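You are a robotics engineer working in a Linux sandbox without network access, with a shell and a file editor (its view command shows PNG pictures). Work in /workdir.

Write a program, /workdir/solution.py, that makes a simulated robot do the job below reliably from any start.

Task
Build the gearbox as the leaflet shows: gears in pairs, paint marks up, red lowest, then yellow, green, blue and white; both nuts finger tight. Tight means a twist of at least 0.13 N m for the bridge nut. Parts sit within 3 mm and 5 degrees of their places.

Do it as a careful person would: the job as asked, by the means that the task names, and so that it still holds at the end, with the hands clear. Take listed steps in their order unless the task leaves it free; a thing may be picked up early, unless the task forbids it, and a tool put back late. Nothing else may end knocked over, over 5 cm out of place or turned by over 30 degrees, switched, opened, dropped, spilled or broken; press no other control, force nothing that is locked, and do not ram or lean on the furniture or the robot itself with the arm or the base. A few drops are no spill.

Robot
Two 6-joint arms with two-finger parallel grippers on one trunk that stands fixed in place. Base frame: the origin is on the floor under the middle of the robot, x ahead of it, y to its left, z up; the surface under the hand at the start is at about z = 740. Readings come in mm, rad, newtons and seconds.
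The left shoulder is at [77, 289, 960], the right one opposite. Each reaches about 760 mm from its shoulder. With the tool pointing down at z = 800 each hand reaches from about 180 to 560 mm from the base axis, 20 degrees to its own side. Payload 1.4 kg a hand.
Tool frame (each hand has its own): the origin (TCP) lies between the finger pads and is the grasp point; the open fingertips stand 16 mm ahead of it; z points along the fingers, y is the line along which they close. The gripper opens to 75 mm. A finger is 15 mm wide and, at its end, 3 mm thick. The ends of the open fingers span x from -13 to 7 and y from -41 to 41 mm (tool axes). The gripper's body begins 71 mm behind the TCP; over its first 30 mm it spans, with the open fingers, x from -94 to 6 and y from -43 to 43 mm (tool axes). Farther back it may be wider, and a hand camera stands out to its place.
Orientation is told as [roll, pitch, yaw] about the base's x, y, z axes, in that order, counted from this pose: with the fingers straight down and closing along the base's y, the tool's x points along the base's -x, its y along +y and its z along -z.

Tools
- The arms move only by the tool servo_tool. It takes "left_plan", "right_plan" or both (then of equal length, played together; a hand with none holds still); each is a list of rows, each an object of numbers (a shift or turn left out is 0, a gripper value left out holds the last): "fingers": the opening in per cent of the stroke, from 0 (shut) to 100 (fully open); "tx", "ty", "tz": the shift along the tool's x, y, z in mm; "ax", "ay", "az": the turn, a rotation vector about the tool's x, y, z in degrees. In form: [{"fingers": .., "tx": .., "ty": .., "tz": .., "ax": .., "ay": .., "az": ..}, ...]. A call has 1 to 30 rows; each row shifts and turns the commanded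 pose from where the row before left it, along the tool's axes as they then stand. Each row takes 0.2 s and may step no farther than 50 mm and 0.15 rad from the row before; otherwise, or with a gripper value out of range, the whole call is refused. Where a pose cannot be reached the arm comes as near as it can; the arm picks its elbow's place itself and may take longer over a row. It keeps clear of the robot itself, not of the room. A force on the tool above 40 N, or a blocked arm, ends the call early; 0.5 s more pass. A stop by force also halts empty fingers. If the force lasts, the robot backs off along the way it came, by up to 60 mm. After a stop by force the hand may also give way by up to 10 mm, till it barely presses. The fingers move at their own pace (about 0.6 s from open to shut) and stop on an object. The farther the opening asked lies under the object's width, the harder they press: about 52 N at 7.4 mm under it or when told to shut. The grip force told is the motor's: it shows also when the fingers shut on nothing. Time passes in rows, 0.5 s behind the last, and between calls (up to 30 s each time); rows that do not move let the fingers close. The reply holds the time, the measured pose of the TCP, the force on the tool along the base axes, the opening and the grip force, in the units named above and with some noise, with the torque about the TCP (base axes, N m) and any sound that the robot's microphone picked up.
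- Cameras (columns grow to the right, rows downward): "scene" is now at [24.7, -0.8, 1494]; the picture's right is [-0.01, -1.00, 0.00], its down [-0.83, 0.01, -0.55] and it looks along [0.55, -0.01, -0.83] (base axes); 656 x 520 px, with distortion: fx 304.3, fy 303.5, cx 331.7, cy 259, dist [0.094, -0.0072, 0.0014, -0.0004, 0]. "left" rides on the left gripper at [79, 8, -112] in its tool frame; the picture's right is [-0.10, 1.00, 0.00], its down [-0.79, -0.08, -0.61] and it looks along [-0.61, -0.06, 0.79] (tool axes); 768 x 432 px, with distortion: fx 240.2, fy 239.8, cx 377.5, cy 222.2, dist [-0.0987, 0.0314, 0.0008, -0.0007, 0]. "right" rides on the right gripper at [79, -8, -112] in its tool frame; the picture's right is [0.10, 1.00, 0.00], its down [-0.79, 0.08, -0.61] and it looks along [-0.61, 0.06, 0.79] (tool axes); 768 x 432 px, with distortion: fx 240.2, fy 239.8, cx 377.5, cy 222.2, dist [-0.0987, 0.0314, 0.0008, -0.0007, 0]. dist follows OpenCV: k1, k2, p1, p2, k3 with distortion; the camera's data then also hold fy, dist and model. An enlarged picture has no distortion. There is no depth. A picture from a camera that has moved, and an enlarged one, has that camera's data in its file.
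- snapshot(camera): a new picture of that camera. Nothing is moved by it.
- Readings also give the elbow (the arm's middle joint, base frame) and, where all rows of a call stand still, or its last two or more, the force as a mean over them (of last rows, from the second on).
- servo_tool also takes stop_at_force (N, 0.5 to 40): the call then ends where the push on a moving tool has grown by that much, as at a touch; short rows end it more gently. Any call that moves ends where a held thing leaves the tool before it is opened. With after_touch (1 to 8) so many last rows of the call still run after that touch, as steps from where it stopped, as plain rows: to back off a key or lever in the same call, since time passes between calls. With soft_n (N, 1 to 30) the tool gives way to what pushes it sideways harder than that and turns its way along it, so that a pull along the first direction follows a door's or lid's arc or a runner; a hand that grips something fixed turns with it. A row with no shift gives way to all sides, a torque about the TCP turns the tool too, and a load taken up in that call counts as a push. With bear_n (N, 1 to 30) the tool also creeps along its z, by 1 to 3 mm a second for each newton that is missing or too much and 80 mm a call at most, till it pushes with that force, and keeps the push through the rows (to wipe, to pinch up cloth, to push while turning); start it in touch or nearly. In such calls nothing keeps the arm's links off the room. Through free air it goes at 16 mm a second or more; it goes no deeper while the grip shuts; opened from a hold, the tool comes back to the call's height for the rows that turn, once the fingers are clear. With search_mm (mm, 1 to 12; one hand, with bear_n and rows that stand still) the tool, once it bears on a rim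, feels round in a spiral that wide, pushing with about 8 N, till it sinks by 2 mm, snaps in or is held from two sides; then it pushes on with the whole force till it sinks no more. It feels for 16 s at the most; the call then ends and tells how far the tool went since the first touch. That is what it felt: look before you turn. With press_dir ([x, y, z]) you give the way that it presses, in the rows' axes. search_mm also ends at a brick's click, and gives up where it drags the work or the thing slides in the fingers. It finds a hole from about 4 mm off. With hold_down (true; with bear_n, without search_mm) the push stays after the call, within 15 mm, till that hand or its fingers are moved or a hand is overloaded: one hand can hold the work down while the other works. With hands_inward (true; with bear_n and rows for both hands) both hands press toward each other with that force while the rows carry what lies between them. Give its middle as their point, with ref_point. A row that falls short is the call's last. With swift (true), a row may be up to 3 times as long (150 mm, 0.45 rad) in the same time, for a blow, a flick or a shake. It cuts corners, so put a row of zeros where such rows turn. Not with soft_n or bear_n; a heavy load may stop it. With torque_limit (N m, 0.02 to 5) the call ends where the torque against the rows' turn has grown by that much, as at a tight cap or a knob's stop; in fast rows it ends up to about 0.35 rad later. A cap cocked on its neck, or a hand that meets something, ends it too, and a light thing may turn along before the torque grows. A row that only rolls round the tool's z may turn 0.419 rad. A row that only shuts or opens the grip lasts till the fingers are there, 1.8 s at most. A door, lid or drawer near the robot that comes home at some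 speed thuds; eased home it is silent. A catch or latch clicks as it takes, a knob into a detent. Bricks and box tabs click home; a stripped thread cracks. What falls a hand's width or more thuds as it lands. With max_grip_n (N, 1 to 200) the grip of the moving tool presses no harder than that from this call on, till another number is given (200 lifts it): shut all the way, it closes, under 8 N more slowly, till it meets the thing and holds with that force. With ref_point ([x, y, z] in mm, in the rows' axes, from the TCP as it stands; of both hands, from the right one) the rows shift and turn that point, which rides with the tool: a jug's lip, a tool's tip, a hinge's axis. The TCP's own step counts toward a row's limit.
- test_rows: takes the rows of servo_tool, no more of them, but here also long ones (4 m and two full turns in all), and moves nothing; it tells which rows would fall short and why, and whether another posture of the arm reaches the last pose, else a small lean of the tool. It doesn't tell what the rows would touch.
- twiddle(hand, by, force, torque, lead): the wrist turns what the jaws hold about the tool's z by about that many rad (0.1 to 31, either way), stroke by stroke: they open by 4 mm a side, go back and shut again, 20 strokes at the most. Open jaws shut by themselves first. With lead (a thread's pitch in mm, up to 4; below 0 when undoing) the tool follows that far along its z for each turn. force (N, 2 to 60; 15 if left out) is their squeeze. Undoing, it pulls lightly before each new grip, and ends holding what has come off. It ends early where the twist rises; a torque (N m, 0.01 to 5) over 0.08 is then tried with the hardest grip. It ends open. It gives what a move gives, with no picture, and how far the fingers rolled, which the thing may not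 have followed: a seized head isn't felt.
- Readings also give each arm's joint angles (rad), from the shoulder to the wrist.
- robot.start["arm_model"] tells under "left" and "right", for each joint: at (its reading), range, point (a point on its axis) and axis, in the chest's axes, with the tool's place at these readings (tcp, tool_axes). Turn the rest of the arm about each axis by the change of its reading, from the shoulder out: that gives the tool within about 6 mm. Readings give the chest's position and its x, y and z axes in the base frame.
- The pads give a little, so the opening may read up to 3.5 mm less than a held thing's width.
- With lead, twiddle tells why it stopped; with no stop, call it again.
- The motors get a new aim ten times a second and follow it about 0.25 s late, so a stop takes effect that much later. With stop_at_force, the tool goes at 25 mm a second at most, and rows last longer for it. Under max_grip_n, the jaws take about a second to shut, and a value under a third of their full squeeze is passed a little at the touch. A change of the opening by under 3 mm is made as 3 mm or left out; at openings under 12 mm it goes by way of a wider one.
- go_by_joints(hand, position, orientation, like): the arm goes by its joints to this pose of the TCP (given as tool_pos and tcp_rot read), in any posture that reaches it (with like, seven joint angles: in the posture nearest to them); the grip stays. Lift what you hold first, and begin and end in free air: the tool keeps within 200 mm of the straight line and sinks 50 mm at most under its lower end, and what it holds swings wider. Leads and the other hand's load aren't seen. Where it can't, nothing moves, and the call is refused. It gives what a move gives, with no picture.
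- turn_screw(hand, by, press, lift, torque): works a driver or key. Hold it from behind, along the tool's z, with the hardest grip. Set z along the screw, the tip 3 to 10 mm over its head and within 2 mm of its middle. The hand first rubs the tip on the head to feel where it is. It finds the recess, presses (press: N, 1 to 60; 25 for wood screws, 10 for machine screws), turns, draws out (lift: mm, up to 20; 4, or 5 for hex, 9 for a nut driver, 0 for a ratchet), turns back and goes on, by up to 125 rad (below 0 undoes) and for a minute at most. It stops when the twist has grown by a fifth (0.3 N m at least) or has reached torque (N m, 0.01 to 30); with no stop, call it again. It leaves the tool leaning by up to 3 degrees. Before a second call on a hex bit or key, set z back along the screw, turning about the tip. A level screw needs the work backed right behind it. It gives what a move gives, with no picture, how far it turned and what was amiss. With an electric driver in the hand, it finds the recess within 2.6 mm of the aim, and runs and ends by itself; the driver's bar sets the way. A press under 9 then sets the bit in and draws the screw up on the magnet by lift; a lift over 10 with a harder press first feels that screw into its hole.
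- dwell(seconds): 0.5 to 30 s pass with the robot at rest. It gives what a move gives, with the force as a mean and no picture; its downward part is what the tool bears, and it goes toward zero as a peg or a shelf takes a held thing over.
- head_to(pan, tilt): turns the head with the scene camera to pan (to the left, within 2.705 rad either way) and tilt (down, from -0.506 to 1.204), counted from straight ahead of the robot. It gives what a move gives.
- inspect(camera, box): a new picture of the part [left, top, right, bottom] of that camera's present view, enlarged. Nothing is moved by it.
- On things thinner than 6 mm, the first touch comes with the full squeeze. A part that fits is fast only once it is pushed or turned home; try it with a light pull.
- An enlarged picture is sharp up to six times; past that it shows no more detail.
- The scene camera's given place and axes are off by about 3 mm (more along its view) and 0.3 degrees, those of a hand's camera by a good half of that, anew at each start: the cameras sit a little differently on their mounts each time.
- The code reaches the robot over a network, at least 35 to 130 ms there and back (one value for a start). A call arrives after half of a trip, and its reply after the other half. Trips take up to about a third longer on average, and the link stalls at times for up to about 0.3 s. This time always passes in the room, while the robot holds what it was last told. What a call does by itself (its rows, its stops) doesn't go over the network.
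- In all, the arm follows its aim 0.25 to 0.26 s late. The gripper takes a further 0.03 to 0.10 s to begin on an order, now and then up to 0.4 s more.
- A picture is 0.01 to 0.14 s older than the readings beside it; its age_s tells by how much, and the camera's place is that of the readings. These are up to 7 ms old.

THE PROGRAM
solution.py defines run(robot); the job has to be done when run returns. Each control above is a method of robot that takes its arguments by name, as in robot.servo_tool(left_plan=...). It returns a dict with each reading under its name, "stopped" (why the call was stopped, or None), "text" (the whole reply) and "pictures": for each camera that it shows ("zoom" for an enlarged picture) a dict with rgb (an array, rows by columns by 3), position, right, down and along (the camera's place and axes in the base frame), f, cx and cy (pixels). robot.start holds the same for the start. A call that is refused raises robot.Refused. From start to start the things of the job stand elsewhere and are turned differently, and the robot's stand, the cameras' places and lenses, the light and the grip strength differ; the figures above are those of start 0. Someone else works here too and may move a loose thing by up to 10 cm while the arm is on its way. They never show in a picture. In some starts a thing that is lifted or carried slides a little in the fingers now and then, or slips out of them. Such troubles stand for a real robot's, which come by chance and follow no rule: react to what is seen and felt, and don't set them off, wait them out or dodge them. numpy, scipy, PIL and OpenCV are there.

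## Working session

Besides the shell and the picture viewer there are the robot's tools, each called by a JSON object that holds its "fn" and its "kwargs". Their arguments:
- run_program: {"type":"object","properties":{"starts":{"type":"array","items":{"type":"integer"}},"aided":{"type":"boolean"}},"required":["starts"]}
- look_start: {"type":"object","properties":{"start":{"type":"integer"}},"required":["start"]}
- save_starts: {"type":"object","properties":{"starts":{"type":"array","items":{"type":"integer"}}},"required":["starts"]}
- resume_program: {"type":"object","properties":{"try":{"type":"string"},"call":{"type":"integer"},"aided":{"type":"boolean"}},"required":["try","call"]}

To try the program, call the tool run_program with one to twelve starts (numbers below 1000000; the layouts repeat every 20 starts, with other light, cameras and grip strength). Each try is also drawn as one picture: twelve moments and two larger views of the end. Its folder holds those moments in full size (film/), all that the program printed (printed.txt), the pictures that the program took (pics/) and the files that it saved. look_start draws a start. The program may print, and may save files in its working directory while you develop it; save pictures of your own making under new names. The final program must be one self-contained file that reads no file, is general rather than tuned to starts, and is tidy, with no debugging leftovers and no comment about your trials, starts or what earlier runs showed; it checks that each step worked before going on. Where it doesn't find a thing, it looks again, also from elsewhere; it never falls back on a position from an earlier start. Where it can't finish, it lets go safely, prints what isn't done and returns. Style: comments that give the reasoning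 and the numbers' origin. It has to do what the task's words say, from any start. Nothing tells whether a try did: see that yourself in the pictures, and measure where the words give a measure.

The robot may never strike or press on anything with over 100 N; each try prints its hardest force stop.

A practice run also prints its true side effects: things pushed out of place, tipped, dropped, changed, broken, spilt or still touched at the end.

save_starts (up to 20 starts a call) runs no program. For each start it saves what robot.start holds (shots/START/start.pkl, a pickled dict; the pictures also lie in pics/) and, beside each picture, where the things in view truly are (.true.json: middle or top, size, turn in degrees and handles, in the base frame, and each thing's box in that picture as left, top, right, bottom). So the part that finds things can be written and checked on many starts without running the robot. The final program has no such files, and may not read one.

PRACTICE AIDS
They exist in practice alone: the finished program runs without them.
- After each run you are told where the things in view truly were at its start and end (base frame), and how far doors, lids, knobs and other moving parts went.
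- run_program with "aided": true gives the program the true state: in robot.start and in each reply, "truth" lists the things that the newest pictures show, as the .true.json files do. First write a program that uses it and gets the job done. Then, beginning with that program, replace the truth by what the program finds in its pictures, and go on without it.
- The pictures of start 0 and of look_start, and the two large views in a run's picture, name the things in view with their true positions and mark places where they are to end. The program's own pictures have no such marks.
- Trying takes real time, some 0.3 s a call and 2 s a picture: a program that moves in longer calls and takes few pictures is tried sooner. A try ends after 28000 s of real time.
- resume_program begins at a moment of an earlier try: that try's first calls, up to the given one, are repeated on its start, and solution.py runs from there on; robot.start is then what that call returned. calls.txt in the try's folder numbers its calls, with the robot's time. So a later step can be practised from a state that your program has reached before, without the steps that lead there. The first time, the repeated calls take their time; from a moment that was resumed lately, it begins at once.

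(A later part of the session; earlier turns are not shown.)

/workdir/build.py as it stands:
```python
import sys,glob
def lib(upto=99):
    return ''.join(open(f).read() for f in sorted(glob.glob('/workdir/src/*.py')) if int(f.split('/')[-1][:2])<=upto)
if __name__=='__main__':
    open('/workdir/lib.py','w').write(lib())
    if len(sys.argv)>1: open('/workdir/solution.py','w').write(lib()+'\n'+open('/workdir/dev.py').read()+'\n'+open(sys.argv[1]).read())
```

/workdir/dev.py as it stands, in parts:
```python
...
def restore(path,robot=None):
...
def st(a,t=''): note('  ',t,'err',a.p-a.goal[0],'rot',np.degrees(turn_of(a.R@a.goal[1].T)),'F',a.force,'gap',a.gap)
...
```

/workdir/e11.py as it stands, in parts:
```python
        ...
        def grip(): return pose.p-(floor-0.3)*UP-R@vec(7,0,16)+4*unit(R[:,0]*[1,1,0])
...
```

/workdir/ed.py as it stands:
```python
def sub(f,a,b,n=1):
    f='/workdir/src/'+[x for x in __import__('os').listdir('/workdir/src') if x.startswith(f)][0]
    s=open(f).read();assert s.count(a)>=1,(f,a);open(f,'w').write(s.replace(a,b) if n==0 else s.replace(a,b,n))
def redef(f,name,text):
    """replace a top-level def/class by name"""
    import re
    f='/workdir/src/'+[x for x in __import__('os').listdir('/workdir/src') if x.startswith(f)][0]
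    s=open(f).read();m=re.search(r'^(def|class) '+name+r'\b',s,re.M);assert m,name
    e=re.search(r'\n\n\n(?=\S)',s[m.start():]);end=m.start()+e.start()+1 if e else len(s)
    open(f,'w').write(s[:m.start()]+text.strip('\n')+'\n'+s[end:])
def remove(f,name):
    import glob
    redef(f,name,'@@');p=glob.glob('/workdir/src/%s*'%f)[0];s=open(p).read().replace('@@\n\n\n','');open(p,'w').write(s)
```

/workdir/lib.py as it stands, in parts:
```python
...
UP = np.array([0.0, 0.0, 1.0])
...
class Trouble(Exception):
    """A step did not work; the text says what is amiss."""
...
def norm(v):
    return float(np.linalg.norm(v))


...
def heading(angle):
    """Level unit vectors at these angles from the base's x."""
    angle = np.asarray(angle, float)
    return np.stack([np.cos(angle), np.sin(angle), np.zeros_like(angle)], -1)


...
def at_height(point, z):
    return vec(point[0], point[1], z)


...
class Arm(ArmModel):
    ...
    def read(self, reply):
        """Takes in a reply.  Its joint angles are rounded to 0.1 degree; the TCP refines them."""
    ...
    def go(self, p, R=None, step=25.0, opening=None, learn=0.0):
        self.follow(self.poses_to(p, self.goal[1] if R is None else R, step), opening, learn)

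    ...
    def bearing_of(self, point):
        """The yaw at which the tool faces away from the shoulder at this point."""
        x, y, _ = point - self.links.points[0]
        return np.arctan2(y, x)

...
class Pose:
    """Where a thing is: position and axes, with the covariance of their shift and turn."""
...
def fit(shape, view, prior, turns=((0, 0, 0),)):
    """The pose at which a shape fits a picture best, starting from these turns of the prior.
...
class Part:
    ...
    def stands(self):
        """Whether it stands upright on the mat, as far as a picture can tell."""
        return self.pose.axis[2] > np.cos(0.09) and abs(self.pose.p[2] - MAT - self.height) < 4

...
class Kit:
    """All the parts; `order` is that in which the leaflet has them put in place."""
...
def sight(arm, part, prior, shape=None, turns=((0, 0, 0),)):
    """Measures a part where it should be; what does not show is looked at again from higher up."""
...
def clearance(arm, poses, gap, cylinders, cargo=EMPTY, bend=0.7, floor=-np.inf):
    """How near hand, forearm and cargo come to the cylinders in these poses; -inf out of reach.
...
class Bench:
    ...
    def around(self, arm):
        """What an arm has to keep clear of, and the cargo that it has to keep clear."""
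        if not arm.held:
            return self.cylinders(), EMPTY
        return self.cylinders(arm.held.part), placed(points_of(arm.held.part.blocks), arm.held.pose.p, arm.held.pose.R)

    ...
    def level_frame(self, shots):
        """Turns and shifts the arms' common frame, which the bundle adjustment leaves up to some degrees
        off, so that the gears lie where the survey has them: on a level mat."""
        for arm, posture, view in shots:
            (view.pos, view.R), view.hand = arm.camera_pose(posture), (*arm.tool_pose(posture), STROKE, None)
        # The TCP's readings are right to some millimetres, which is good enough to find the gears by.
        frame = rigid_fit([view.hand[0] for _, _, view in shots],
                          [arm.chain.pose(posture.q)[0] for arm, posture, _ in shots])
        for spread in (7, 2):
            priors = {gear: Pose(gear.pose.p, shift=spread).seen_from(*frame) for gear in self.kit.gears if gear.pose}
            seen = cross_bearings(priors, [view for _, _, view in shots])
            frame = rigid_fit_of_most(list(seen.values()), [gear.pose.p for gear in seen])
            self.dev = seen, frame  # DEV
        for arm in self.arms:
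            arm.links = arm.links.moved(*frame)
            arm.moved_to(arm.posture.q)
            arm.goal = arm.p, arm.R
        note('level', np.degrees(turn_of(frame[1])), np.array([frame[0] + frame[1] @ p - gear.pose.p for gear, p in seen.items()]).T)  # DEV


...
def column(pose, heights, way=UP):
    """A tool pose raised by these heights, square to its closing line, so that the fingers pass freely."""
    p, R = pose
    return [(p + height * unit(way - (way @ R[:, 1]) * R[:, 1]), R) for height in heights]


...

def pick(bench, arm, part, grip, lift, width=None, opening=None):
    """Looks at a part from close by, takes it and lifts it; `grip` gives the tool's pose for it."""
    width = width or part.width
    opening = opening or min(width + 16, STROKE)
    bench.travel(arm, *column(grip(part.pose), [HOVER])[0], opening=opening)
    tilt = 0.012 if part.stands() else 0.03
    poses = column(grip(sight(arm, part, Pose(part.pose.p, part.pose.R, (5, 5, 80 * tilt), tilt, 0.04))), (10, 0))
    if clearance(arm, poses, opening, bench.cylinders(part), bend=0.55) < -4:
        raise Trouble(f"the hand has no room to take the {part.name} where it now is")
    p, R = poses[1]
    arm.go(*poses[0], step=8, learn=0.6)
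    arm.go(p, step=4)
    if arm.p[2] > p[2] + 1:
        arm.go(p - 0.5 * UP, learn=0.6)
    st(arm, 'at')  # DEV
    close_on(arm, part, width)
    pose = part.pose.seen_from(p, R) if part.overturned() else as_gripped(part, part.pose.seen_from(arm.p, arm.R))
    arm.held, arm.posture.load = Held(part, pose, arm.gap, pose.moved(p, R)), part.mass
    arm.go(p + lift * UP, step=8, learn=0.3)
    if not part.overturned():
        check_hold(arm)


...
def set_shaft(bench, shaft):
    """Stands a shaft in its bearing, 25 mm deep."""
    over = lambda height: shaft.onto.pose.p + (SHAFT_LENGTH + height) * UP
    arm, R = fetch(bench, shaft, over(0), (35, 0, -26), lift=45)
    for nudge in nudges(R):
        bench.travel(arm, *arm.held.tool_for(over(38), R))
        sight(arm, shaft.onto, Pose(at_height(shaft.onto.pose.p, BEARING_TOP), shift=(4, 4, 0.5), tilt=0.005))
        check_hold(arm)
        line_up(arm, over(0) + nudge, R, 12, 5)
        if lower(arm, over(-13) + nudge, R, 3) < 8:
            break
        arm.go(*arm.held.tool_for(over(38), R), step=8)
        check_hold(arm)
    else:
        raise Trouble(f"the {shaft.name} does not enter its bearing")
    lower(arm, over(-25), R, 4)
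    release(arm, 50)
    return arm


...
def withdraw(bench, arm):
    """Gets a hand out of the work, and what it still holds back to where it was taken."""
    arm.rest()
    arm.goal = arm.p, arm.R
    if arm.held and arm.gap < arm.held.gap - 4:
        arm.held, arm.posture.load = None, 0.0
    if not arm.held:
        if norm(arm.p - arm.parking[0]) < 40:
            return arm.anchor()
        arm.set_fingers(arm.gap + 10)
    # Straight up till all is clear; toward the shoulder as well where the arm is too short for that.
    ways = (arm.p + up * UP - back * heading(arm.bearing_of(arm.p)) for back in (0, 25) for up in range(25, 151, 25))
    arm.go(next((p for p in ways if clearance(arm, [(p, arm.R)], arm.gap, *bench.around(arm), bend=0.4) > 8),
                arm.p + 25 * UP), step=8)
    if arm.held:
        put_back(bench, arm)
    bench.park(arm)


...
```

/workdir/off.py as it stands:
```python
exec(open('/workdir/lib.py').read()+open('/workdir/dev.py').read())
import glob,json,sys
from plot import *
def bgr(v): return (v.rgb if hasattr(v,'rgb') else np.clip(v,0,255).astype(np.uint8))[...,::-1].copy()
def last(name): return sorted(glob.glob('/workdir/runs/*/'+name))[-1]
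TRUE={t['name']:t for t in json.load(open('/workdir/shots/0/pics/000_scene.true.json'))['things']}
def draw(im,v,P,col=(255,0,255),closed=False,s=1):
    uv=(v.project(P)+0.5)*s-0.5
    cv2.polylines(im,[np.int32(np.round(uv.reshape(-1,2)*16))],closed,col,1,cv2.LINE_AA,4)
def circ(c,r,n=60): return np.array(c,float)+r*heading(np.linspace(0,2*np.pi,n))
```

{"fn": "resume_program", "kwargs": {"try": "057_start104", "call": 845}}

```text
start 104: the program ran to its end; ended at 1691 s after 29 calls; force stops 3, the hardest at 40 N; side effects: none; picture: runs/062_start104/film.png
truly, at the start (base frame, mm): thin gear shaft middle [590.0, 225.0, 829.0], turned -90.0 degrees; small thrust collar middle [360.0, 65.0, 756.0], turned -90.0 degrees; red marked bright gear middle [495.0, 240.0, 761.0], turned -90.0 degrees; yellow marked bright gear middle [375.0, 150.0, 761.0], turned -90.0 degrees; green marked bright gear middle [585.0, 150.0, 761.0], turned -90.0 degrees; blue marked bright gear middle [485.0, 160.0, 761.0], turned -90.0 degrees; white marked bright gear middle [390.0, 250.0, 761.0], turned -90.0 degrees; small shaft sleeve middle [355.0, 0.0, 758.0], turned -90.0 degrees; thick gear shaft middle [590.0, -295.0, 829.0], turned -90.0 degrees; large thrust collar middle [360.0, -125.0, 756.0], turned -90.0 degrees; red marked dark gear middle [375.0, -225.0, 761.0], turned -90.0 degrees; yellow marked dark gear middle [510.0, -355.0, 761.0], turned -90.0 degrees; green marked dark gear middle [490.0, -235.0, 761.0], turned -90.0 degrees; blue marked dark gear middle [395.0, -345.0, 761.0], turned -90.0 degrees; white marked dark gear middle [587.0, -210.0, 761.0], turned -90.0 degrees; large shaft sleeve middle [355.0, -60.0, 758.0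], turned -90.0 degrees
truly, at the end (base frame, mm): thin gear shaft middle [475.0, 8.0, 834.0], turned -118.0 degrees; red marked bright gear middle [475.0, 8.0, 799.0], turned -86.0 degrees; yellow marked bright gear middle [475.0, 8.0, 818.0], turned -138.0 degrees; green marked bright gear middle [475.0, 8.0, 837.0], turned -78.0 degrees; blue marked bright gear middle [475.0, 8.0, 856.0], turned -80.0 degrees; white marked bright gear middle [476.0, 8.0, 875.0], turned -88.0 degrees; small shaft sleeve middle [476.0, 8.0, 891.0], turned -157.0 degrees; thick gear shaft middle [475.0, -54.0, 834.0], turned -57.0 degrees; red marked dark gear middle [475.0, -54.0, 799.0], turned -144.0 degrees; yellow marked dark gear middle [475.0, -54.0, 818.0], turned -79.0 degrees; green marked dark gear middle [475.0, -54.0, 837.0], turned -138.0 degrees; blue marked dark gear middle [476.0, -54.0, 856.0], turned 9.0 degrees; white marked dark gear middle [476.0, -54.0, 875.0], turned -10.0 degrees; large shaft sleeve middle [475.0, -54.0, 891.0], turned 146.0 degrees; bearing bridge middle [601.0, -30.0, 758.0], turned -90.0 degrees; bridge nut middle [515.0, 315.0, 758.0], turned -90.0 degrees
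```

```bash
cd /workdir && cat runs/062_start104/log.txt | cut -c1-130
```

```text
 err [-1.54 -0.35 -4.11] q [1.23 0.78] F [14.8  4.7 -2.6]
 err [-4.35 -1.21 -9.4 ] q [1.15 0.82] F [ 0.8  1.1 -2.3]
d -20
 err [-0.08  0.46  1.1 ] q [1.16 0.84] F [-7.4 -2.9  1. ]
 err [ 0.43  0.28 -1.57] q [1.12 0.78] F [ 1.   0.7 -1.3]
 err [-1.56 -0.65  0.09] q [1.16 0.84] F [-6.1 -1.1  0.4]
 err [-1.73 -0.45 -6.7 ] q [1.13 0.79] F [-2.2 -0.1 -2. ]
d -12
 err [1.18 0.12 2.49] q [1.21 0.73] F [-2.1 -1.   0.9]
 err [-0.6  -0.14 -2.87] q [1.18 0.68] F [-3.5 -1.1 -1.8]
 err [-0.56 -0.34  2.86] q [1.22 0.72] F [-3.  -0.5  1.7]
 err [2.5  0.77 9.05] q [1.17 0.65] F [-6.7 -2.5 -0.5]
d -8
 err [-0.28 -0.36 -2.33] q [1.26 0.66] F [-10.6  -3.4  -0.7]
 err [-0.1  -0.09  0.42] q [1.21 0.62] F [-4.6 -0.9 -1.2]
 err [ 0.28 -0.08  3.51] q [1.25 0.66] F [-0.8 -0.8  0.8]
 err [2.03 0.74 7.41] q [1.21 0.58] F [6.8 1.5 0.8]
d -5
 err [-0.61 -0.39  2.34] q [1.26 0.65] F [ 3.1 -0.6  1.3]
 err [-0.99 -0.3   5.47] q [1.22 0.56] F [-7.9 -2.4 -0.6]
 err [-1.67 -0.93 -2.26] q [1.28 0.61] F [3.1 0.3 0.2]
 err [1.1  0.48 5.55] q [1.23 0.55] F [-6.4 -2.  -0.9]
d -2
 err [ 0.27 -0.58 -1.36] q [1.3  0.58] F [-12.6  -4.3   0.1]
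STOP stopped in row 4 ( err [-17.01  -6.12 -38.12] q [1.3  0.56] F [ 4.4  1.1 -2.6]
 err [4.7  2.31 3.2 ] q [1.12 0.77] F [ 6.4  1.8 -1.2]
d 0
 err [ 8.34  3.15 16.36] q [1.3  0.52] F [-12.7  -5.2   0.9]
STOP stopped in row 5 ( err [-26.65  -8.65 -48.85] q [1.31 0.58] F [-11.2  -1.9  -1.9]
 err [4.77 0.81 5.37] q [1.09 0.83] F [ 9.1  2.8 -0.4]
d 2
 err [ 7.52 -0.31 13.05] q [1.29 0.54] F [-14.   -4.4  -0.2]
STOP stopped in row 3 ( err [-10.11  -4.77 -48.07] q [1.32 0.58] F [ 9.3  2.5 -2.3]
 err [3.53 1.42 9.92] q [1.1  0.79] F [ 3.7  0.5 -0.3]
```

```bash
cd /workdir && cat > p71.py <<'EOF'
from ed import *
sub('65','''def pick(bench, arm, part''','''def ways_up(arm, heights):
    """Points at these heights over a hand's goal, then the same nearer to its shoulder.  A stretched arm
    must not rise straight: the friction of its joints would read as over 40 N on the tool."""
    p, backs = arm.goal[0], (15, 30) if arm.posture.q[2] < 0.63 else (0, 25)
    return [p + height * UP - back * heading(arm.bearing_of(p)) for back in backs for height in heights]


def pick(bench, arm, part''')
sub('65','''    tilt = 0.012 if part.stands() else 0.03
    poses = column(grip(sight(arm, part, Pose(part.pose.p, part.pose.R, (5, 5, 80 * tilt), tilt, 0.04))), (10, 0))
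''','''    prior = Pose(part.pose.p, part.pose.R, (5, 5, 2.4), 0.012 if part.stands() else 0.03, 0.04)
    poses = column(grip(sight(arm, part, prior)), (10, 0))
''')
sub('65','''    st(arm, 'at')  # DEV
''','''    st(arm, 'at')  # DEV
    if arm.p[2] > p[2] + 0.6 * part.depth:
        raise Trouble(f"the fingers do not get down beside the {part.name}")
''')
sub('65','arm.go(p + lift * UP, step=8, learn=0.3)','arm.go(ways_up(arm, [lift])[0], step=8, learn=0.3)')
sub('90','''    arm.goal = arm.p, arm.R
''','''    arm.goal, arm.bias = (arm.p, arm.R), np.zeros(6)     # a touch may have falsified the bias
''')
sub('90','''    # Straight up till all is clear; toward the shoulder as well where the arm is too short for that.
    ways = (arm.p + up * UP - back * heading(arm.bearing_of(arm.p)) for back in (0, 25) for up in range(25, 151, 25))
    arm.go(next((p for p in ways if clearance(arm, [(p, arm.R)], arm.gap, *bench.around(arm), bend=0.4) > 8),
                arm.p + 25 * UP), step=8)
''','''    ways = ways_up(arm, range(25, 151, 25))
    arm.go(next((p for p in ways if clearance(arm, [(p, arm.R)], arm.gap, *bench.around(arm), bend=0.5) > 8),
                ways[0]), step=8)
''')
sub('70','shift=(4, 4, 0.5), tilt=0.005','shift=(4, 4, 1), tilt=0.005')
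EOF
python3 p71.py; python3 build.py e0.py; cat > t67.py <<'EOF'
exec(open('off.py').read())
K=Kit()
for d in sorted(glob.glob('runs/057_*'))[int(sys.argv[1])::2]:
    out={}
    for f in sorted(glob.glob(d+'/obs/*.pkl')):
        shape,prior,turns,view,pose=restore(f)
        if abs(prior.cov[0,0]-25)<1e-3 and abs(prior.cov[2,2]-0.96**2)<1e-3:
            q=fit(shape,view,Pose(pose.p,pose.R,(5,5,6),0.02,0.04));q=fit(shape,view,Pose(q.p,q.R,(3,3,4),0.02,0.04))
            for sd,dz in ((0.96,0),(2.4,0),(2.4,3),(2.4,-3)):
                r=fit(shape,view,Pose(at_height(prior.p,q.p[2]+dz) if dz else prior.p,prior.R,(5,5,sd),0.012,0.04))
                out.setdefault((sd,dz),[]).append((norm(r.p-q.p),f[-7:-4],r.support,q.support))
    for k,v in out.items(): print(d[5:],k,'median %.2f'%np.median([x[0] for x in v]),' '.join('%s:%.1f(%.2f/%.2f)'%(x[1],x[0],*x[2:]) for x in v if x[0]>1.2)[:150],flush=True)
EOF
(OMP_NUM_THREADS=1 python3 t67.py 0 > /tmp/a0.txt 2>&1 & OMP_NUM_THREADS=1 python3 t67.py 1 > /tmp/a1.txt 2>&1; wait); cat /tmp/a0.txt /tmp/a1.txt
```

```text
057_start101 (0.96, 0) median 0.90 036:1.6(0.53/0.68) 105:1.5(0.51/0.57) 110:1.2(0.56/0.61) 115:2.4(0.61/0.71)
057_start101 (2.4, 0) median 0.17 
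057_start101 (2.4, 3) median 0.45 017:1.3(0.76/0.77) 024:1.2(0.67/0.73)
057_start101 (2.4, -3) median 0.71 017:1.2(0.73/0.77) 024:1.4(0.63/0.73)
057_start103 (0.96, 0) median 0.93 024:1.6(0.62/0.75) 036:1.9(0.53/0.72) 047:1.9(0.64/0.67) 057:1.5(0.65/0.65) 067:1.7(0.62/0.65) 079:3.3(0.09/0.09) 081:1.9(0.58/0.64) 103:1.7(0.49/0.60
057_start103 (2.4, 0) median 0.26 079:5.8(0.09/0.09) 080:3.2(0.10/0.09) 108:1.4(0.58/0.69)
057_start103 (2.4, 3) median 0.43 017:1.6(0.65/0.70) 024:1.3(0.67/0.75) 079:7.2(0.09/0.09) 080:6.8(0.09/0.09)
057_start103 (2.4, -3) median 0.64 017:2.3(0.59/0.70) 079:3.7(0.10/0.09) 080:4.0(0.07/0.09)
057_start105 (0.96, 0) median 0.50 113:1.5(0.70/0.74)
057_start105 (2.4, 0) median 0.24 
057_start105 (2.4, 3) median 0.32 017:1.6(0.72/0.78) 024:1.7(0.66/0.73)
057_start105 (2.4, -3) median 0.73 017:1.4(0.74/0.78) 024:1.4(0.67/0.73)
057_start111 (0.96, 0) median 0.50 034:2.2(0.55/0.68) 053:14.7(0.05/0.08) 054:18.3(0.04/0.09) 079:1.8(0.54/0.56) 129:2.8(0.56/0.74)
057_start111 (2.4, 0) median 0.30 053:14.7(0.05/0.08) 054:18.4(0.04/0.09)
057_start111 (2.4, 3) median 0.46 017:1.3(0.70/0.76) 034:1.4(0.61/0.68) 053:6.0(0.08/0.08) 054:6.0(0.06/0.09)
057_start111 (2.4, -3) median 0.80 017:1.7(0.71/0.76) 034:1.9(0.60/0.68)
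057_start104 (0.96, 0) median 1.54 017:3.9(0.47/0.71) 038:1.3(0.61/0.69) 043:2.0(0.54/0.62) 048:1.7(0.66/0.69) 060:1.4(0.68/0.68) 074:1.3(0.67/0.67) 079:3.1(0.41/0.55) 080:3.3(0.42/0.55
057_start104 (2.4, 0) median 0.42 
057_start104 (2.4, 3) median 0.31 
057_start104 (2.4, -3) median 1.16 017:3.0(0.65/0.71) 026:1.6(0.67/0.77) 038:1.3(0.61/0.69) 043:1.4(0.63/0.62) 079:1.8(0.56/0.55) 080:1.5(0.57/0.55) 081:1.3(0.58/0.58) 091:1.5(0.47/0.47
057_start106 (0.96, 0) median 0.51 041:1.3(0.60/0.62) 063:2.1(0.53/0.61) 076:1.5(0.49/0.50) 114:1.3(0.60/0.69)
057_start106 (2.4, 0) median 0.31 
057_start106 (2.4, 3) median 0.35 017:1.2(0.73/0.75) 024:1.2(0.68/0.75)
057_start106 (2.4, -3) median 0.80 017:1.4(0.71/0.75) 024:1.3(0.62/0.75) 114:1.5(0.70/0.69)
```

{"fn": "run_program", "kwargs": {"starts": [104,122,127,128,129,130]}}

```text
start 104: the program ran to its end; ended at 1982 s after 1039 calls; force stops 0; side effects: none; picture: runs/063_start104/film.png
truly, at the start (base frame, mm): thin gear shaft middle [590.0, 225.0, 829.0], turned -90.0 degrees; small thrust collar middle [360.0, 65.0, 756.0], turned -90.0 degrees; red marked bright gear middle [495.0, 240.0, 761.0], turned -90.0 degrees; yellow marked bright gear middle [375.0, 150.0, 761.0], turned -90.0 degrees; green marked bright gear middle [585.0, 150.0, 761.0], turned -90.0 degrees; blue marked bright gear middle [485.0, 160.0, 761.0], turned -90.0 degrees; white marked bright gear middle [390.0, 250.0, 761.0], turned -90.0 degrees; small shaft sleeve middle [355.0, 0.0, 758.0], turned -90.0 degrees; thick gear shaft middle [590.0, -295.0, 829.0], turned -90.0 degrees; large thrust collar middle [360.0, -125.0, 756.0], turned -90.0 degrees; red marked dark gear middle [375.0, -225.0, 761.0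], turned -90.0 degrees; yellow marked dark gear middle [510.0, -355.0, 761.0], turned -90.0 degrees; green marked dark gear middle [490.0, -235.0, 761.0], turned -90.0 degrees; blue marked dark gear middle [395.0, -345.0, 761.0], turned -90.0 degrees; white marked dark gear middle [587.0, -210.0, 761.0], turned -90.0 degrees; large shaft sleeve middle [355.0, -60.0, 758.0], turned -90.0 degrees
truly, at the end (base frame, mm): thin gear shaft middle [476.0, 8.0, 834.0], turned -118.0 degrees; small thrust collar middle [476.0, 8.0, 786.0], turned -134.0 degrees; red marked bright gear middle [476.0, 8.0, 799.0], turned -88.0 degrees; yellow marked bright gear middle [476.0, 8.0, 818.0], turned -72.0 degrees; green marked bright gear middle [476.0, 8.0, 837.0], turned -81.0 degrees; blue marked bright gear middle [476.0, 8.0, 856.0], turned -79.0 degrees; white marked bright gear middle [476.0, 8.0, 875.0], turned -88.0 degrees; small shaft sleeve middle [476.0, 8.0, 891.0], turned -100.0 degrees; thick gear shaft middle [475.0, -54.0, 834.0], turned -58.0 degrees; large thrust collar middle [475.0, -54.0, 786.0], turned -77.0 degrees; red marked dark gear middle [475.0, -54.0, 799.0], turned -36.0 degrees; yellow marked dark gear middle [475.0, -54.0, 818.0], turned -8.0 degrees; green marked dark gear middle [475.0, -54.0, 837.0], turned -24.0 degrees; blue marked dark gear middle [475.0, -54.0, 856.0], turned -7.0 degrees; white marked dark gear middle [475.0, -53.0, 875.0], turned -25.0 degrees; large shaft sleeve middle [475.0, -53.0, 891.0], turned -100.0 degrees
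thick collar: the fingers do not get down beside the thick collar
The gearbox is built, and both nuts are tight.

start 122: the program ran to its end; ended at 1958 s after 1006 calls; force stops 0; side effects: none; picture: runs/063_start122/film.png
truly, at the start (base frame, mm): thin gear shaft middle [590.0, 225.0, 829.0], turned -90.0 degrees; small thrust collar middle [360.0, 65.0, 756.0], turned -90.0 degrees; red marked bright gear middle [495.0, 240.0, 761.0], turned -90.0 degrees; yellow marked bright gear middle [375.0, 150.0, 761.0], turned -90.0 degrees; green marked bright gear middle [585.0, 150.0, 761.0], turned -90.0 degrees; blue marked bright gear middle [485.0, 160.0, 761.0], turned -90.0 degrees; white marked bright gear middle [390.0, 250.0, 761.0], turned -90.0 degrees; small shaft sleeve middle [355.0, 0.0, 758.0], turned -90.0 degrees; thick gear shaft middle [590.0, -295.0, 829.0], turned -90.0 degrees; large thrust collar middle [360.0, -125.0, 756.0], turned -90.0 degrees; red marked dark gear middle [375.0, -225.0, 761.0], turned -90.0 degrees; yellow marked dark gear middle [510.0, -355.0, 761.0], turned -90.0 degrees; green marked dark gear middle [490.0, -235.0, 761.0], turned -90.0 degrees; blue marked dark gear middle [395.0, -345.0, 761.0], turned -90.0 degrees; white marked dark gear middle [587.0, -210.0, 761.0], turned -90.0 degrees; large shaft sleeve middle [355.0, -60.0, 758.0], turned -90.0 degrees
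truly, at the end (base frame, mm): thin gear shaft middle [476.0, 8.0, 834.0], turned -118.0 degrees; small thrust collar middle [476.0, 8.0, 786.0], turned -158.0 degrees; red marked bright gear middle [476.0, 8.0, 799.0], turned -89.0 degrees; yellow marked bright gear middle [476.0, 8.0, 818.0], turned -5.0 degrees; green marked bright gear middle [476.0, 8.0, 837.0], turned -81.0 degrees; blue marked bright gear middle [476.0, 7.0, 856.0], turned -79.0 degrees; white marked bright gear middle [476.0, 7.0, 875.0], turned -131.0 degrees; small shaft sleeve middle [476.0, 8.0, 891.0], turned -37.0 degrees; thick gear shaft middle [475.0, -54.0, 834.0], turned -60.0 degrees; large thrust collar middle [476.0, -54.0, 786.0], turned -62.0 degrees; red marked dark gear middle [476.0, -54.0, 799.0], turned -30.0 degrees; yellow marked dark gear middle [475.0, -54.0, 818.0], turned -24.0 degrees; green marked dark gear middle [476.0, -54.0, 837.0], turned -40.0 degrees; blue marked dark gear middle [476.0, -54.0, 856.0], turned -23.0 degrees; white marked dark gear middle [475.0, -54.0, 875.0], turned -41.0 degrees; large shaft sleeve middle [475.0, -54.0, 891.0], turned -41.0 degrees
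thin collar: the fingers do not get down beside the thin collar
The gearbox is built, and both nuts are tight.

start 127: the program ran to its end; ended at 2256 s after 1204 calls; force stops 0; side effects: none; picture: runs/063_start127/film.png
truly, at the start (base frame, mm): thin gear shaft middle [590.0, 225.0, 829.0], turned -90.0 degrees; small thrust collar middle [360.0, 65.0, 756.0], turned -90.0 degrees; red marked bright gear middle [495.0, 240.0, 761.0], turned -90.0 degrees; yellow marked bright gear middle [375.0, 150.0, 761.0], turned -90.0 degrees; green marked bright gear middle [585.0, 150.0, 761.0], turned -90.0 degrees; blue marked bright gear middle [485.0, 160.0, 761.0], turned -90.0 degrees; white marked bright gear middle [390.0, 250.0, 761.0], turned -90.0 degrees; small shaft sleeve middle [355.0, 0.0, 758.0], turned -90.0 degrees; thick gear shaft middle [590.0, -295.0, 829.0], turned -90.0 degrees; large thrust collar middle [360.0, -125.0, 756.0], turned -90.0 degrees; red marked dark gear middle [375.0, -225.0, 761.0], turned -90.0 degrees; yellow marked dark gear middle [510.0, -355.0, 761.0], turned -90.0 degrees; green marked dark gear middle [490.0, -235.0, 761.0], turned -90.0 degrees; blue marked dark gear middle [395.0, -345.0, 761.0], turned -90.0 degrees; white marked dark gear middle [587.0, -210.0, 761.0], turned -90.0 degrees; large shaft sleeve middle [355.0, -60.0, 758.0], turned -90.0 degrees
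truly, at the end (base frame, mm): thin gear shaft middle [476.0, 6.0, 835.0], turned -124.0 degrees; small thrust collar middle [476.0, 7.0, 786.0], turned -59.0 degrees; red marked bright gear middle [476.0, 7.0, 799.0], turned -90.0 degrees; yellow marked bright gear middle [476.0, 7.0, 818.0], turned -73.0 degrees; green marked bright gear middle [476.0, 6.0, 837.0], turned -82.0 degrees; blue marked bright gear middle [476.0, 6.0, 856.0], turned -80.0 degrees; white marked bright gear middle [475.0, 6.0, 875.0], turned -100.0 degrees; small shaft sleeve middle [475.0, 6.0, 891.0], turned -81.0 degrees; thick gear shaft middle [476.0, -55.0, 834.0], turned -60.0 degrees; large thrust collar middle [476.0, -55.0, 786.0], turned -90.0 degrees; red marked dark gear middle [476.0, -55.0, 799.0], turned -101.0 degrees; yellow marked dark gear middle [476.0, -55.0, 818.0], turned -23.0 degrees; green marked dark gear middle [476.0, -55.0, 837.0], turned -39.0 degrees; blue marked dark gear middle [476.0, -55.0, 856.0], turned -22.0 degrees; white marked dark gear middle [476.0, -55.0, 875.0], turned -41.0 degrees; large shaft sleeve middle [476.0, -55.0, 891.0], turned -128.0 degrees
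white bright gear: the white bright gear does not go onto its shaft
bridge: the fingers do not get down beside the bridge
bridge: the stud by the thick shaft is not to be seen where it should be
The gearbox is built, and both nuts are tight.

start 128: the program ran to its end; ended at 1891 s after 995 calls; force stops 0; side effects: none; picture: runs/063_start128/film.png
truly, at the start (base frame, mm): thin gear shaft middle [590.0, 225.0, 829.0], turned -90.0 degrees; small thrust collar middle [360.0, 65.0, 756.0], turned -90.0 degrees; red marked bright gear middle [495.0, 240.0, 761.0], turned -90.0 degrees; yellow marked bright gear middle [375.0, 150.0, 761.0], turned -90.0 degrees; green marked bright gear middle [585.0, 150.0, 761.0], turned -90.0 degrees; blue marked bright gear middle [485.0, 160.0, 761.0], turned -90.0 degrees; white marked bright gear middle [390.0, 250.0, 761.0], turned -90.0 degrees; small shaft sleeve middle [355.0, 0.0, 758.0], turned -90.0 degrees; thick gear shaft middle [590.0, -295.0, 829.0], turned -90.0 degrees; large thrust collar middle [360.0, -125.0, 756.0], turned -90.0 degrees; red marked dark gear middle [375.0, -225.0, 761.0], turned -90.0 degrees; yellow marked dark gear middle [510.0, -355.0, 761.0], turned -90.0 degrees; green marked dark gear middle [490.0, -235.0, 761.0], turned -90.0 degrees; blue marked dark gear middle [395.0, -345.0, 761.0], turned -90.0 degrees; white marked dark gear middle [587.0, -210.0, 761.0], turned -90.0 degrees; large shaft sleeve middle [355.0, -60.0, 758.0], turned -90.0 degrees
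truly, at the end (base frame, mm): thin gear shaft middle [476.0, 8.0, 834.0], turned -119.0 degrees; small thrust collar middle [476.0, 8.0, 786.0], turned -102.0 degrees; red marked bright gear middle [476.0, 8.0, 799.0], turned -90.0 degrees; yellow marked bright gear middle [476.0, 8.0, 818.0], turned -69.0 degrees; green marked bright gear middle [476.0, 8.0, 837.0], turned -82.0 degrees; blue marked bright gear middle [476.0, 8.0, 856.0], turned -65.0 degrees; white marked bright gear middle [475.0, 8.0, 875.0], turned -72.0 degrees; small shaft sleeve middle [476.0, 8.0, 891.0], turned -51.0 degrees; thick gear shaft middle [475.0, -54.0, 834.0], turned -63.0 degrees; large thrust collar middle [475.0, -54.0, 786.0], turned -62.0 degrees; red marked dark gear middle [475.0, -54.0, 799.0], turned -102.0 degrees; yellow marked dark gear middle [475.0, -54.0, 818.0], turned -79.0 degrees; green marked dark gear middle [475.0, -54.0, 837.0], turned -97.0 degrees; blue marked dark gear middle [475.0, -54.0, 856.0], turned -23.0 degrees; white marked dark gear middle [475.0, -54.0, 875.0], turned -41.0 degrees; large shaft sleeve middle [475.0, -54.0, 891.0], turned -128.0 degrees
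yellow bright gear: the left arm was stopped: stopped in row 5 (left hand): the held thing left the tool; the 
The gearbox is built, and both nuts are tight.

start 129: the program ran to its end; ended at 1032 s after 653 calls; force stops 0; side effects: none; picture: runs/063_start129/film.png
truly, at the start (base frame, mm): thin gear shaft middle [590.0, 225.0, 829.0], turned -90.0 degrees; small thrust collar middle [360.0, 65.0, 756.0], turned -90.0 degrees; red marked bright gear middle [495.0, 240.0, 761.0], turned -90.0 degrees; yellow marked bright gear middle [375.0, 150.0, 761.0], turned -90.0 degrees; green marked bright gear middle [585.0, 150.0, 761.0], turned -90.0 degrees; blue marked bright gear middle [485.0, 160.0, 761.0], turned -90.0 degrees; white marked bright gear middle [390.0, 250.0, 761.0], turned -90.0 degrees; small shaft sleeve middle [355.0, 0.0, 758.0], turned -90.0 degrees; thick gear shaft middle [590.0, -295.0, 829.0], turned -90.0 degrees; large thrust collar middle [360.0, -125.0, 756.0], turned -90.0 degrees; red marked dark gear middle [375.0, -225.0, 761.0], turned -90.0 degrees; yellow marked dark gear middle [510.0, -355.0, 761.0], turned -90.0 degrees; green marked dark gear middle [490.0, -235.0, 761.0], turned -90.0 degrees; blue marked dark gear middle [395.0, -345.0, 761.0], turned -90.0 degrees; white marked dark gear middle [587.0, -210.0, 761.0], turned -90.0 degrees; large shaft sleeve middle [355.0, -60.0, 758.0], turned -90.0 degrees
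truly, at the end (base frame, mm): thin gear shaft middle [598.0, 225.0, 830.0], turned -98.0 degrees; small thrust collar middle [466.0, 10.0, 786.0], turned -100.0 degrees; red marked bright gear middle [302.0, -47.0, 757.0], turned -93.0 degrees; yellow marked bright gear middle [375.0, 150.0, 761.0], turned -90.0 degrees; green marked bright gear middle [585.0, 150.0, 761.0], turned -90.0 degrees; blue marked bright gear middle [485.0, 160.0, 761.0], turned -90.0 degrees; white marked bright gear middle [390.0, 250.0, 761.0], turned -90.0 degrees; small shaft sleeve middle [355.0, 0.0, 758.0], turned -90.0 degrees; thick gear shaft middle [475.0, -54.0, 834.0], turned -60.0 degrees; large thrust collar middle [408.0, 140.0, 762.0], turned -33.0 degrees; red marked dark gear middle [375.0, -225.0, 761.0], turned -90.0 degrees; yellow marked dark gear middle [510.0, -355.0, 761.0], turned -90.0 degrees; green marked dark gear middle [490.0, -235.0, 761.0], turned -90.0 degrees; blue marked dark gear middle [395.0, -345.0, 761.0], turned -90.0 degrees; white marked dark gear middle [587.0, -210.0, 761.0], turned -90.0 degrees; large shaft sleeve middle [381.0, -76.0, 758.0], turned -90.0 degrees
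thin shaft: the thin shaft does not enter its bearing
red bright gear: the fingers do not get down beside the red bright gear
red bright gear: the red bright gear is not to be seen where it should be
red bright gear: no hand has room and reach for the red bright gear
red bright gear: the red bright gear is not to be seen where it should be
red bright gear: no hand has room and reach for the red bright gear as it lies
red bright gear: no hand has room and reach for the red bright gear as it lies
Not done: red bright gear, red dark gear, yellow bright gear, yellow dark gear, green bright gear, green dark gear, blue bright gear, blue dark gear, white bright gear, white dark gear, thin sleeve, thick sleeve, bridge, nut by the thin shaft, nut by the thick shaft

start 130: the program ran to its end; ended at 1846 s after 980 calls; force stops 0; side effects: none; picture: runs/063_start130/film.png
truly, at the start (base frame, mm): thin gear shaft middle [590.0, 225.0, 829.0], turned -90.0 degrees; small thrust collar middle [360.0, 65.0, 756.0], turned -90.0 degrees; red marked bright gear middle [495.0, 240.0, 761.0], turned -90.0 degrees; yellow marked bright gear middle [375.0, 150.0, 761.0], turned -90.0 degrees; green marked bright gear middle [585.0, 150.0, 761.0], turned -90.0 degrees; blue marked bright gear middle [485.0, 160.0, 761.0], turned -90.0 degrees; white marked bright gear middle [390.0, 250.0, 761.0], turned -90.0 degrees; small shaft sleeve middle [355.0, 0.0, 758.0], turned -90.0 degrees; thick gear shaft middle [590.0, -295.0, 829.0], turned -90.0 degrees; large thrust collar middle [360.0, -125.0, 756.0], turned -90.0 degrees; red marked dark gear middle [375.0, -225.0, 761.0], turned -90.0 degrees; yellow marked dark gear middle [510.0, -355.0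, 761.0], turned -90.0 degrees; green marked dark gear middle [490.0, -235.0, 761.0], turned -90.0 degrees; blue marked dark gear middle [395.0, -345.0, 761.0], turned -90.0 degrees; white marked dark gear middle [587.0, -210.0, 761.0], turned -90.0 degrees; large shaft sleeve middle [355.0, -60.0, 758.0], turned -90.0 degrees
truly, at the end (base frame, mm): thin gear shaft middle [475.0, 8.0, 834.0], turned -118.0 degrees; small thrust collar middle [475.0, 8.0, 786.0], turned -60.0 degrees; red marked bright gear middle [476.0, 8.0, 799.0], turned -89.0 degrees; yellow marked bright gear middle [476.0, 8.0, 818.0], turned -71.0 degrees; green marked bright gear middle [476.0, 8.0, 837.0], turned -81.0 degrees; blue marked bright gear middle [475.0, 7.0, 856.0], turned -79.0 degrees; white marked bright gear middle [475.0, 7.0, 875.0], turned -103.0 degrees; small shaft sleeve middle [475.0, 8.0, 891.0], turned -95.0 degrees; thick gear shaft middle [475.0, -54.0, 834.0], turned -60.0 degrees; large thrust collar middle [475.0, -54.0, 786.0], turned -105.0 degrees; red marked dark gear middle [475.0, -54.0, 799.0], turned -44.0 degrees; yellow marked dark gear middle [475.0, -55.0, 818.0], turned -95.0 degrees; green marked dark gear middle [475.0, -54.0, 837.0], turned -39.0 degrees; blue marked dark gear middle [475.0, -54.0, 856.0], turned -23.0 degrees; white marked dark gear middle [475.0, -54.0, 875.0], turned -40.0 degrees; large shaft sleeve middle [474.0, -54.0, 891.0], turned -113.0 degrees
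The gearbox is built, and both nuts are tight.
```

```bash
cd /workdir; head -120 runs/063_start129/log.txt | cut -c1-190
```

```text
== 0 thin shaft 1
checkpoint cp1
gone thin shaft
gone thick shaft
gone thin collar
gone thick collar
gone red bright gear
gone red dark gear
gone yellow bright gear
gone yellow dark gear
gone green bright gear
gone green dark gear
gone blue bright gear
gone blue dark gear
gone white bright gear
gone white dark gear
gone thin sleeve
gone thick sleeve
gone bridge
gone nut by the thin shaft
gone nut by the thick shaft
there  adrift
base found [469.88 -56.83 782.02] 0.10047264804195391
level [-0.07 -1.29 -0.32] [[-0.08  0.12  0.25 -0.24 -0.2   0.01  0.05  0.28  0.08 -0.27]
 [ 0.03  0.01 -0.43  0.35 -0.21  0.07  0.02  0.12 -0.03  0.07]
 [ 0.11  0.07  0.04  0.34 -0.13 -0.06 -0.04 -0.29  0.03 -0.07]]
there 0.63 0.64 0.81 0.71 0.79 0.73 0.62 0.71 0.55 0.74 0.54 0.67 0.57 0.61 0.69 0.87 0.78 0.76 0.84 0.63 0.65 
plan left 7.5 lean 0.45 yaws [-0.15 -0.63]
  obs 1 0.72 [584.19 222.26 908.45] d [-0.38 -0.1   1.42] [ 0.17  0.02 -0.  ] t 174
   like thin shaft 0.72
   at err [ 0.19 -0.31 -0.55] rot [-0.04  0.08 -0.04] F [ 3.3 -0.3  2.8] gap 33.0
  obs 2 0.46 [586.15 221.31 959.1 ] d [-0.03 -0.55 -0.06] [ 0.09 -0.97  0.  ] t 182
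  obs 3 0.85 [589.75 221.69 804.16] d [0.96 0.12 0.05] [ 0.13 -1.34 -0.  ] t 182
  obs 4 0.56 [587.16 221.13 959.08] d [ 0.9  -0.72 -0.07] [-0.76 -5.19 -0.01] t 182
  obs 5 0.51 [607.1  217.13 804.74] d [ 5.92 -1.95  0.01] [-1.39 -6.97 -0.06] t 182
held thin shaft [-1.66 -0.65  1.5 ] [ 0.39 -6.28 -0.13] gap 16.3
  obs 6 0.61 [469.99   4.92 782.11] d [ 0.21 -0.25  0.11] [-0.   -0.01  0.  ] t 188
   like thin bearing 0.61
  obs 7 0.52 [471.24   4.48 976.98] d [-0.08 -0.19 -0.01] [  0.02   0.59 -27.54] t 188
  obs 8 0.48 [468.48   6.26 822.05] d [-1.24  1.34  0.06] [  0.39   1.12 -27.56] t 188
held thin shaft [ 0.04 -0.21 -0.05] [-0.05  1.74  0.03] gap 16.3
line_up 1.2 at 5
   lower err [-1.16  0.69 12.9 ] rot [-0.4  -0.45  0.21] F [ 5.3 -3.5  3.3] gap 16.3
  obs 9 0.51 [469.38   6.13 978.8 ] d [0.16 0.02 0.05] [ -0.3   -0.31 -27.92] t 204
  obs 10 0.49 [470.17   5.07 823.78] d [ 0.19 -0.08 -0.02] [ -0.29  -0.38 -27.92] t 204
held thin shaft [-0.06  0.01  0.08] [ 0.06 -0.03 -0.02] gap 16.3
  obs 11 0.63 [470.07   5.89 782.13] d [0.09 0.97 0.13] [-0.   -0.02  0.  ] t 206
   like thin bearing 0.62
  obs 12 0.54 [469.25   5.78 979.1 ] d [ 0.06 -0.    0.  ] [ -0.39  -0.5  -27.74] t 206
  obs 13 0.50 [470.42   4.53 824.12] d [0.13 0.08 0.01] [ -0.34  -0.55 -27.74] t 206
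held thin shaft [-0.04 -0.01  0.01] [-0.01 -0.19  0.  ] gap 16.3
line_up 0.4 at 6
   lower err [-0.94  0.33 12.97] rot [-0.36 -0.53 -0.02] F [ 4.4 -3.2  3.6] gap 16.3
  obs 14 0.53 [469.29   6.31 978.73] d [ 0.12  0.04 -0.  ] [ -0.36  -0.51 -27.98] t 220
  obs 15 0.47 [474.64   4.59 823.74] d [ 4.26 -0.46  0.  ] [ -0.14  -2.04 -28.1 ] t 220
held thin shaft [-0.09  0.12  0.13] [-0.58 -1.41  0.35] gap 16.3
  obs 16 0.66 [469.97   5.32 782.11] d [-0.11 -0.57  0.11] [-0.   -0.02  0.  ] t 223
   like thin bearing 0.66
  obs 17 0.50 [469.82   5.95 978.68] d [ 0.07  0.04 -0.01] [  0.62   0.06 -27.86] t 223
  obs 18 0.48 [470.71   4.18 823.56] d [ 0.66 -3.42 -0.13] [ -0.53  -0.4  -27.87] t 223
held thin shaft [-0.2   0.07  0.23] [ 0.73 -0.05 -0.25] gap 16.3
line_up 0.8 at 5
   lower err [-1.1   0.7  12.68] rot [-0.37 -0.51 -0.25] F [ 7.6 -5.1  3. ] gap 16.3
  obs 19 0.53 [470.36   6.14 978.38] d [-0.01 -0.07 -0.03] [  0.35   0.52 -28.18] t 238
  obs 20 0.51 [468.42   8.36 823.45] d [-0.81  0.96  0.06] [  0.62   0.86 -28.2 ] t 238
held thin shaft [ 0.08 -0.22 -0.05] [-0.04  1.59  0.05] gap 16.3
  obs 21 0.74 [470.9    5.22 782.43] d [ 0.93 -0.1   0.43] [-0.02 -0.01 -0.  ] t 241
   like thin bearing 0.73
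  obs 22 0.52 [469.07   6.69 970.95] d [0.04 0.06 0.03] [  0.38   0.74 -28.11] t 241
  obs 23 0.52 [470.55   6.13 815.77] d [ 3.15 -2.02 -0.2 ] [ -0.    -0.48 -28.11] t 241
held thin shaft [-0.27  0.03  0.27] [ 0.01 -1.38 -0.01] gap 16.3
line_up 0.2 at 11
   lower err [ 0.31 -0.4  11.82] rot [-0.45 -0.65  0.06] F [ 5.8 -3.6  4.4] gap 16.3
  obs 24 0.49 [472.09   5.52 973.75] d [-0.01  0.02  0.05] [ -0.01   0.47 -28.  ] t 250
  obs 25 0.41 [474.58   6.01 818.71] d [ 3.72  0.2  -0.05] [  0.39  -0.82 -28.1 ] t 250
  obs 26 0.57 [471.89   5.91 973.56] d [-0.29  0.4  -0.13] [  1.96   4.03 -28.03] t 250
  obs 27 0.69 [459.8   16.82 820.06] d [-2.91  3.22  1.04] [  2.61   4.89 -28.03] t 250
held thin shaft [ 1.6   0.28 -1.29] [-0.53  5.83  0.29] gap 16.3
  obs 28 0.73 [470.41   5.89 782.36] d [-0.49  0.67  0.36] [-0.   -0.02  0.  ] t 254
   like thin bearing 0.73
  obs 29 0.61 [471.4    5.42 971.17] d [-0.15  0.14  0.05] [  0.82   1.16 -27.89] t 254
  obs 30 0.82 [470.36   6.89 816.25] d [ 1.44 -1.41  0.03] [  0.42   0.49 -27.91] t 254
held thin shaft [ 0.2   0.05 -0.22] [ 0.03 -0.08  0.01] gap 16.3
line_up 0.2 at 11
   lower err [ 0.39 -0.88 12.25] rot [-0.49 -0.52 -0.01] F [ 5.1 -3.5  6.1] gap 16.3
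  obs 31 0.64 [469.85   7.29 977.93] d [-0.03  0.08  0.29] [  0.48   1.1  -28.04] t 263
  obs 32 0.80 [467.89   8.54 822.97] d [ 0.59 -0.72  0.01] [  0.26   0.82 -28.05] t 263
held thin shaft [ 0.05  0.02 -0.36] [ 0.05  1.3  -0.01] gap 16.3
TROUBLE the thin shaft does not enter its bearing [(array([466.42,  10.45, 965.09]), 16.3), (array([ 266.72, -448.98,  998.92]), 75.1)] [584.19 222.26 908.45]
== 0 thin shaft 53
checkpoint cp264
still moving [-0.35 -0.11 -1.09]
  obs 33 0.16 [476.06   6.12 915.02] d [5.65 0.23 2.66] [ 0.07 -0.06  0.1 ] t 298
   like thin shaft 0.16
  obs 34 0.15 [474.69   5.74 914.12] d [ 4.28 -0.15  1.76] [0.01 0.1  0.1 ] t 301
   like thin shaft 0.15
seated [ 4.28 -0.15  1.76] [0.01 0.1  0.1 ]
== 1 thick shaft 57
checkpoint cp309
there 0.42 0.64 0.71 0.80 0.73 0.64 0.73 0.55 0.75 0.54 0.69 0.57 0.60 0.66 0.87 0.77 0.76 0.84 0.63 0.65 
plan right 7.5 lean 0.45 yaws [0.01 0.54]
  obs 35 0.71 [ 584.09 -298.13  907.6 ] d [-1.61  0.02  0.6 ] [-0.04  0.09 -0.  ] t 317
   like thick shaft 0.71
   at err [ 0.04 -0.37 -3.52] rot [-0.07  0.22  0.11] F [ 3.7 -1.   2.1] gap 38.1
  obs 36 0.68 [ 585.68 -298.26  959.88] d [-0.04  0.1   0.26] [-0.06 -0.86 -0.14] t 325
  obs 37 0.67 [ 589.19 -298.19  804.93] d [1.19 0.23 0.03] [ 0.01 -1.29 -0.15] t 325
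held thick shaft [ 0.01  0.14 -0.3 ] [-0.03 -0.47  0.04] gap 21.4
  obs 38 0.69 [470.12 -57.55 782.21] d [ 0.23 -0.72  0.21] [-0.   -0.03  0.  ] t 331
   like thick bearing 0.69
  obs 39 0.64 [472.32 -54.89 972.91] d [-0.02 -0.03 -0.03] [-0.39  0.43 30.62] t 331
  obs 40 0.57 [472.16 -55.55 817.93] d [0.68 0.65 0.01] [-0.23  0.11 30.61] t 331
held thick shaft [ 0.04  0.01 -0.01] [0.01 0.01 0.  ] gap 21.4
line_up 0.3 at 12
   lower err [-1.03  0.16  4.15] rot [ 0.03 -0.13 -0.26] F [ 1.1 -0.8 -2.1] gap 21.4
   lower err [-1.08 -0.02  5.34] rot [ 0.05 -0.2  -0.14] F [-0.4  0.9 -2. ] gap 21.4
  obs 41 0.78 [469.31 -57.06 912.15] d [-0.81  0.48 -0.05] [-0.01 -0.22  0.1 ] t 343
   like thick shaft 0.77
seated [-0.81  0.48 -0.05] [-0.01 -0.22  0.1 ]
== 2 thin collar 60
checkpoint cp349
```

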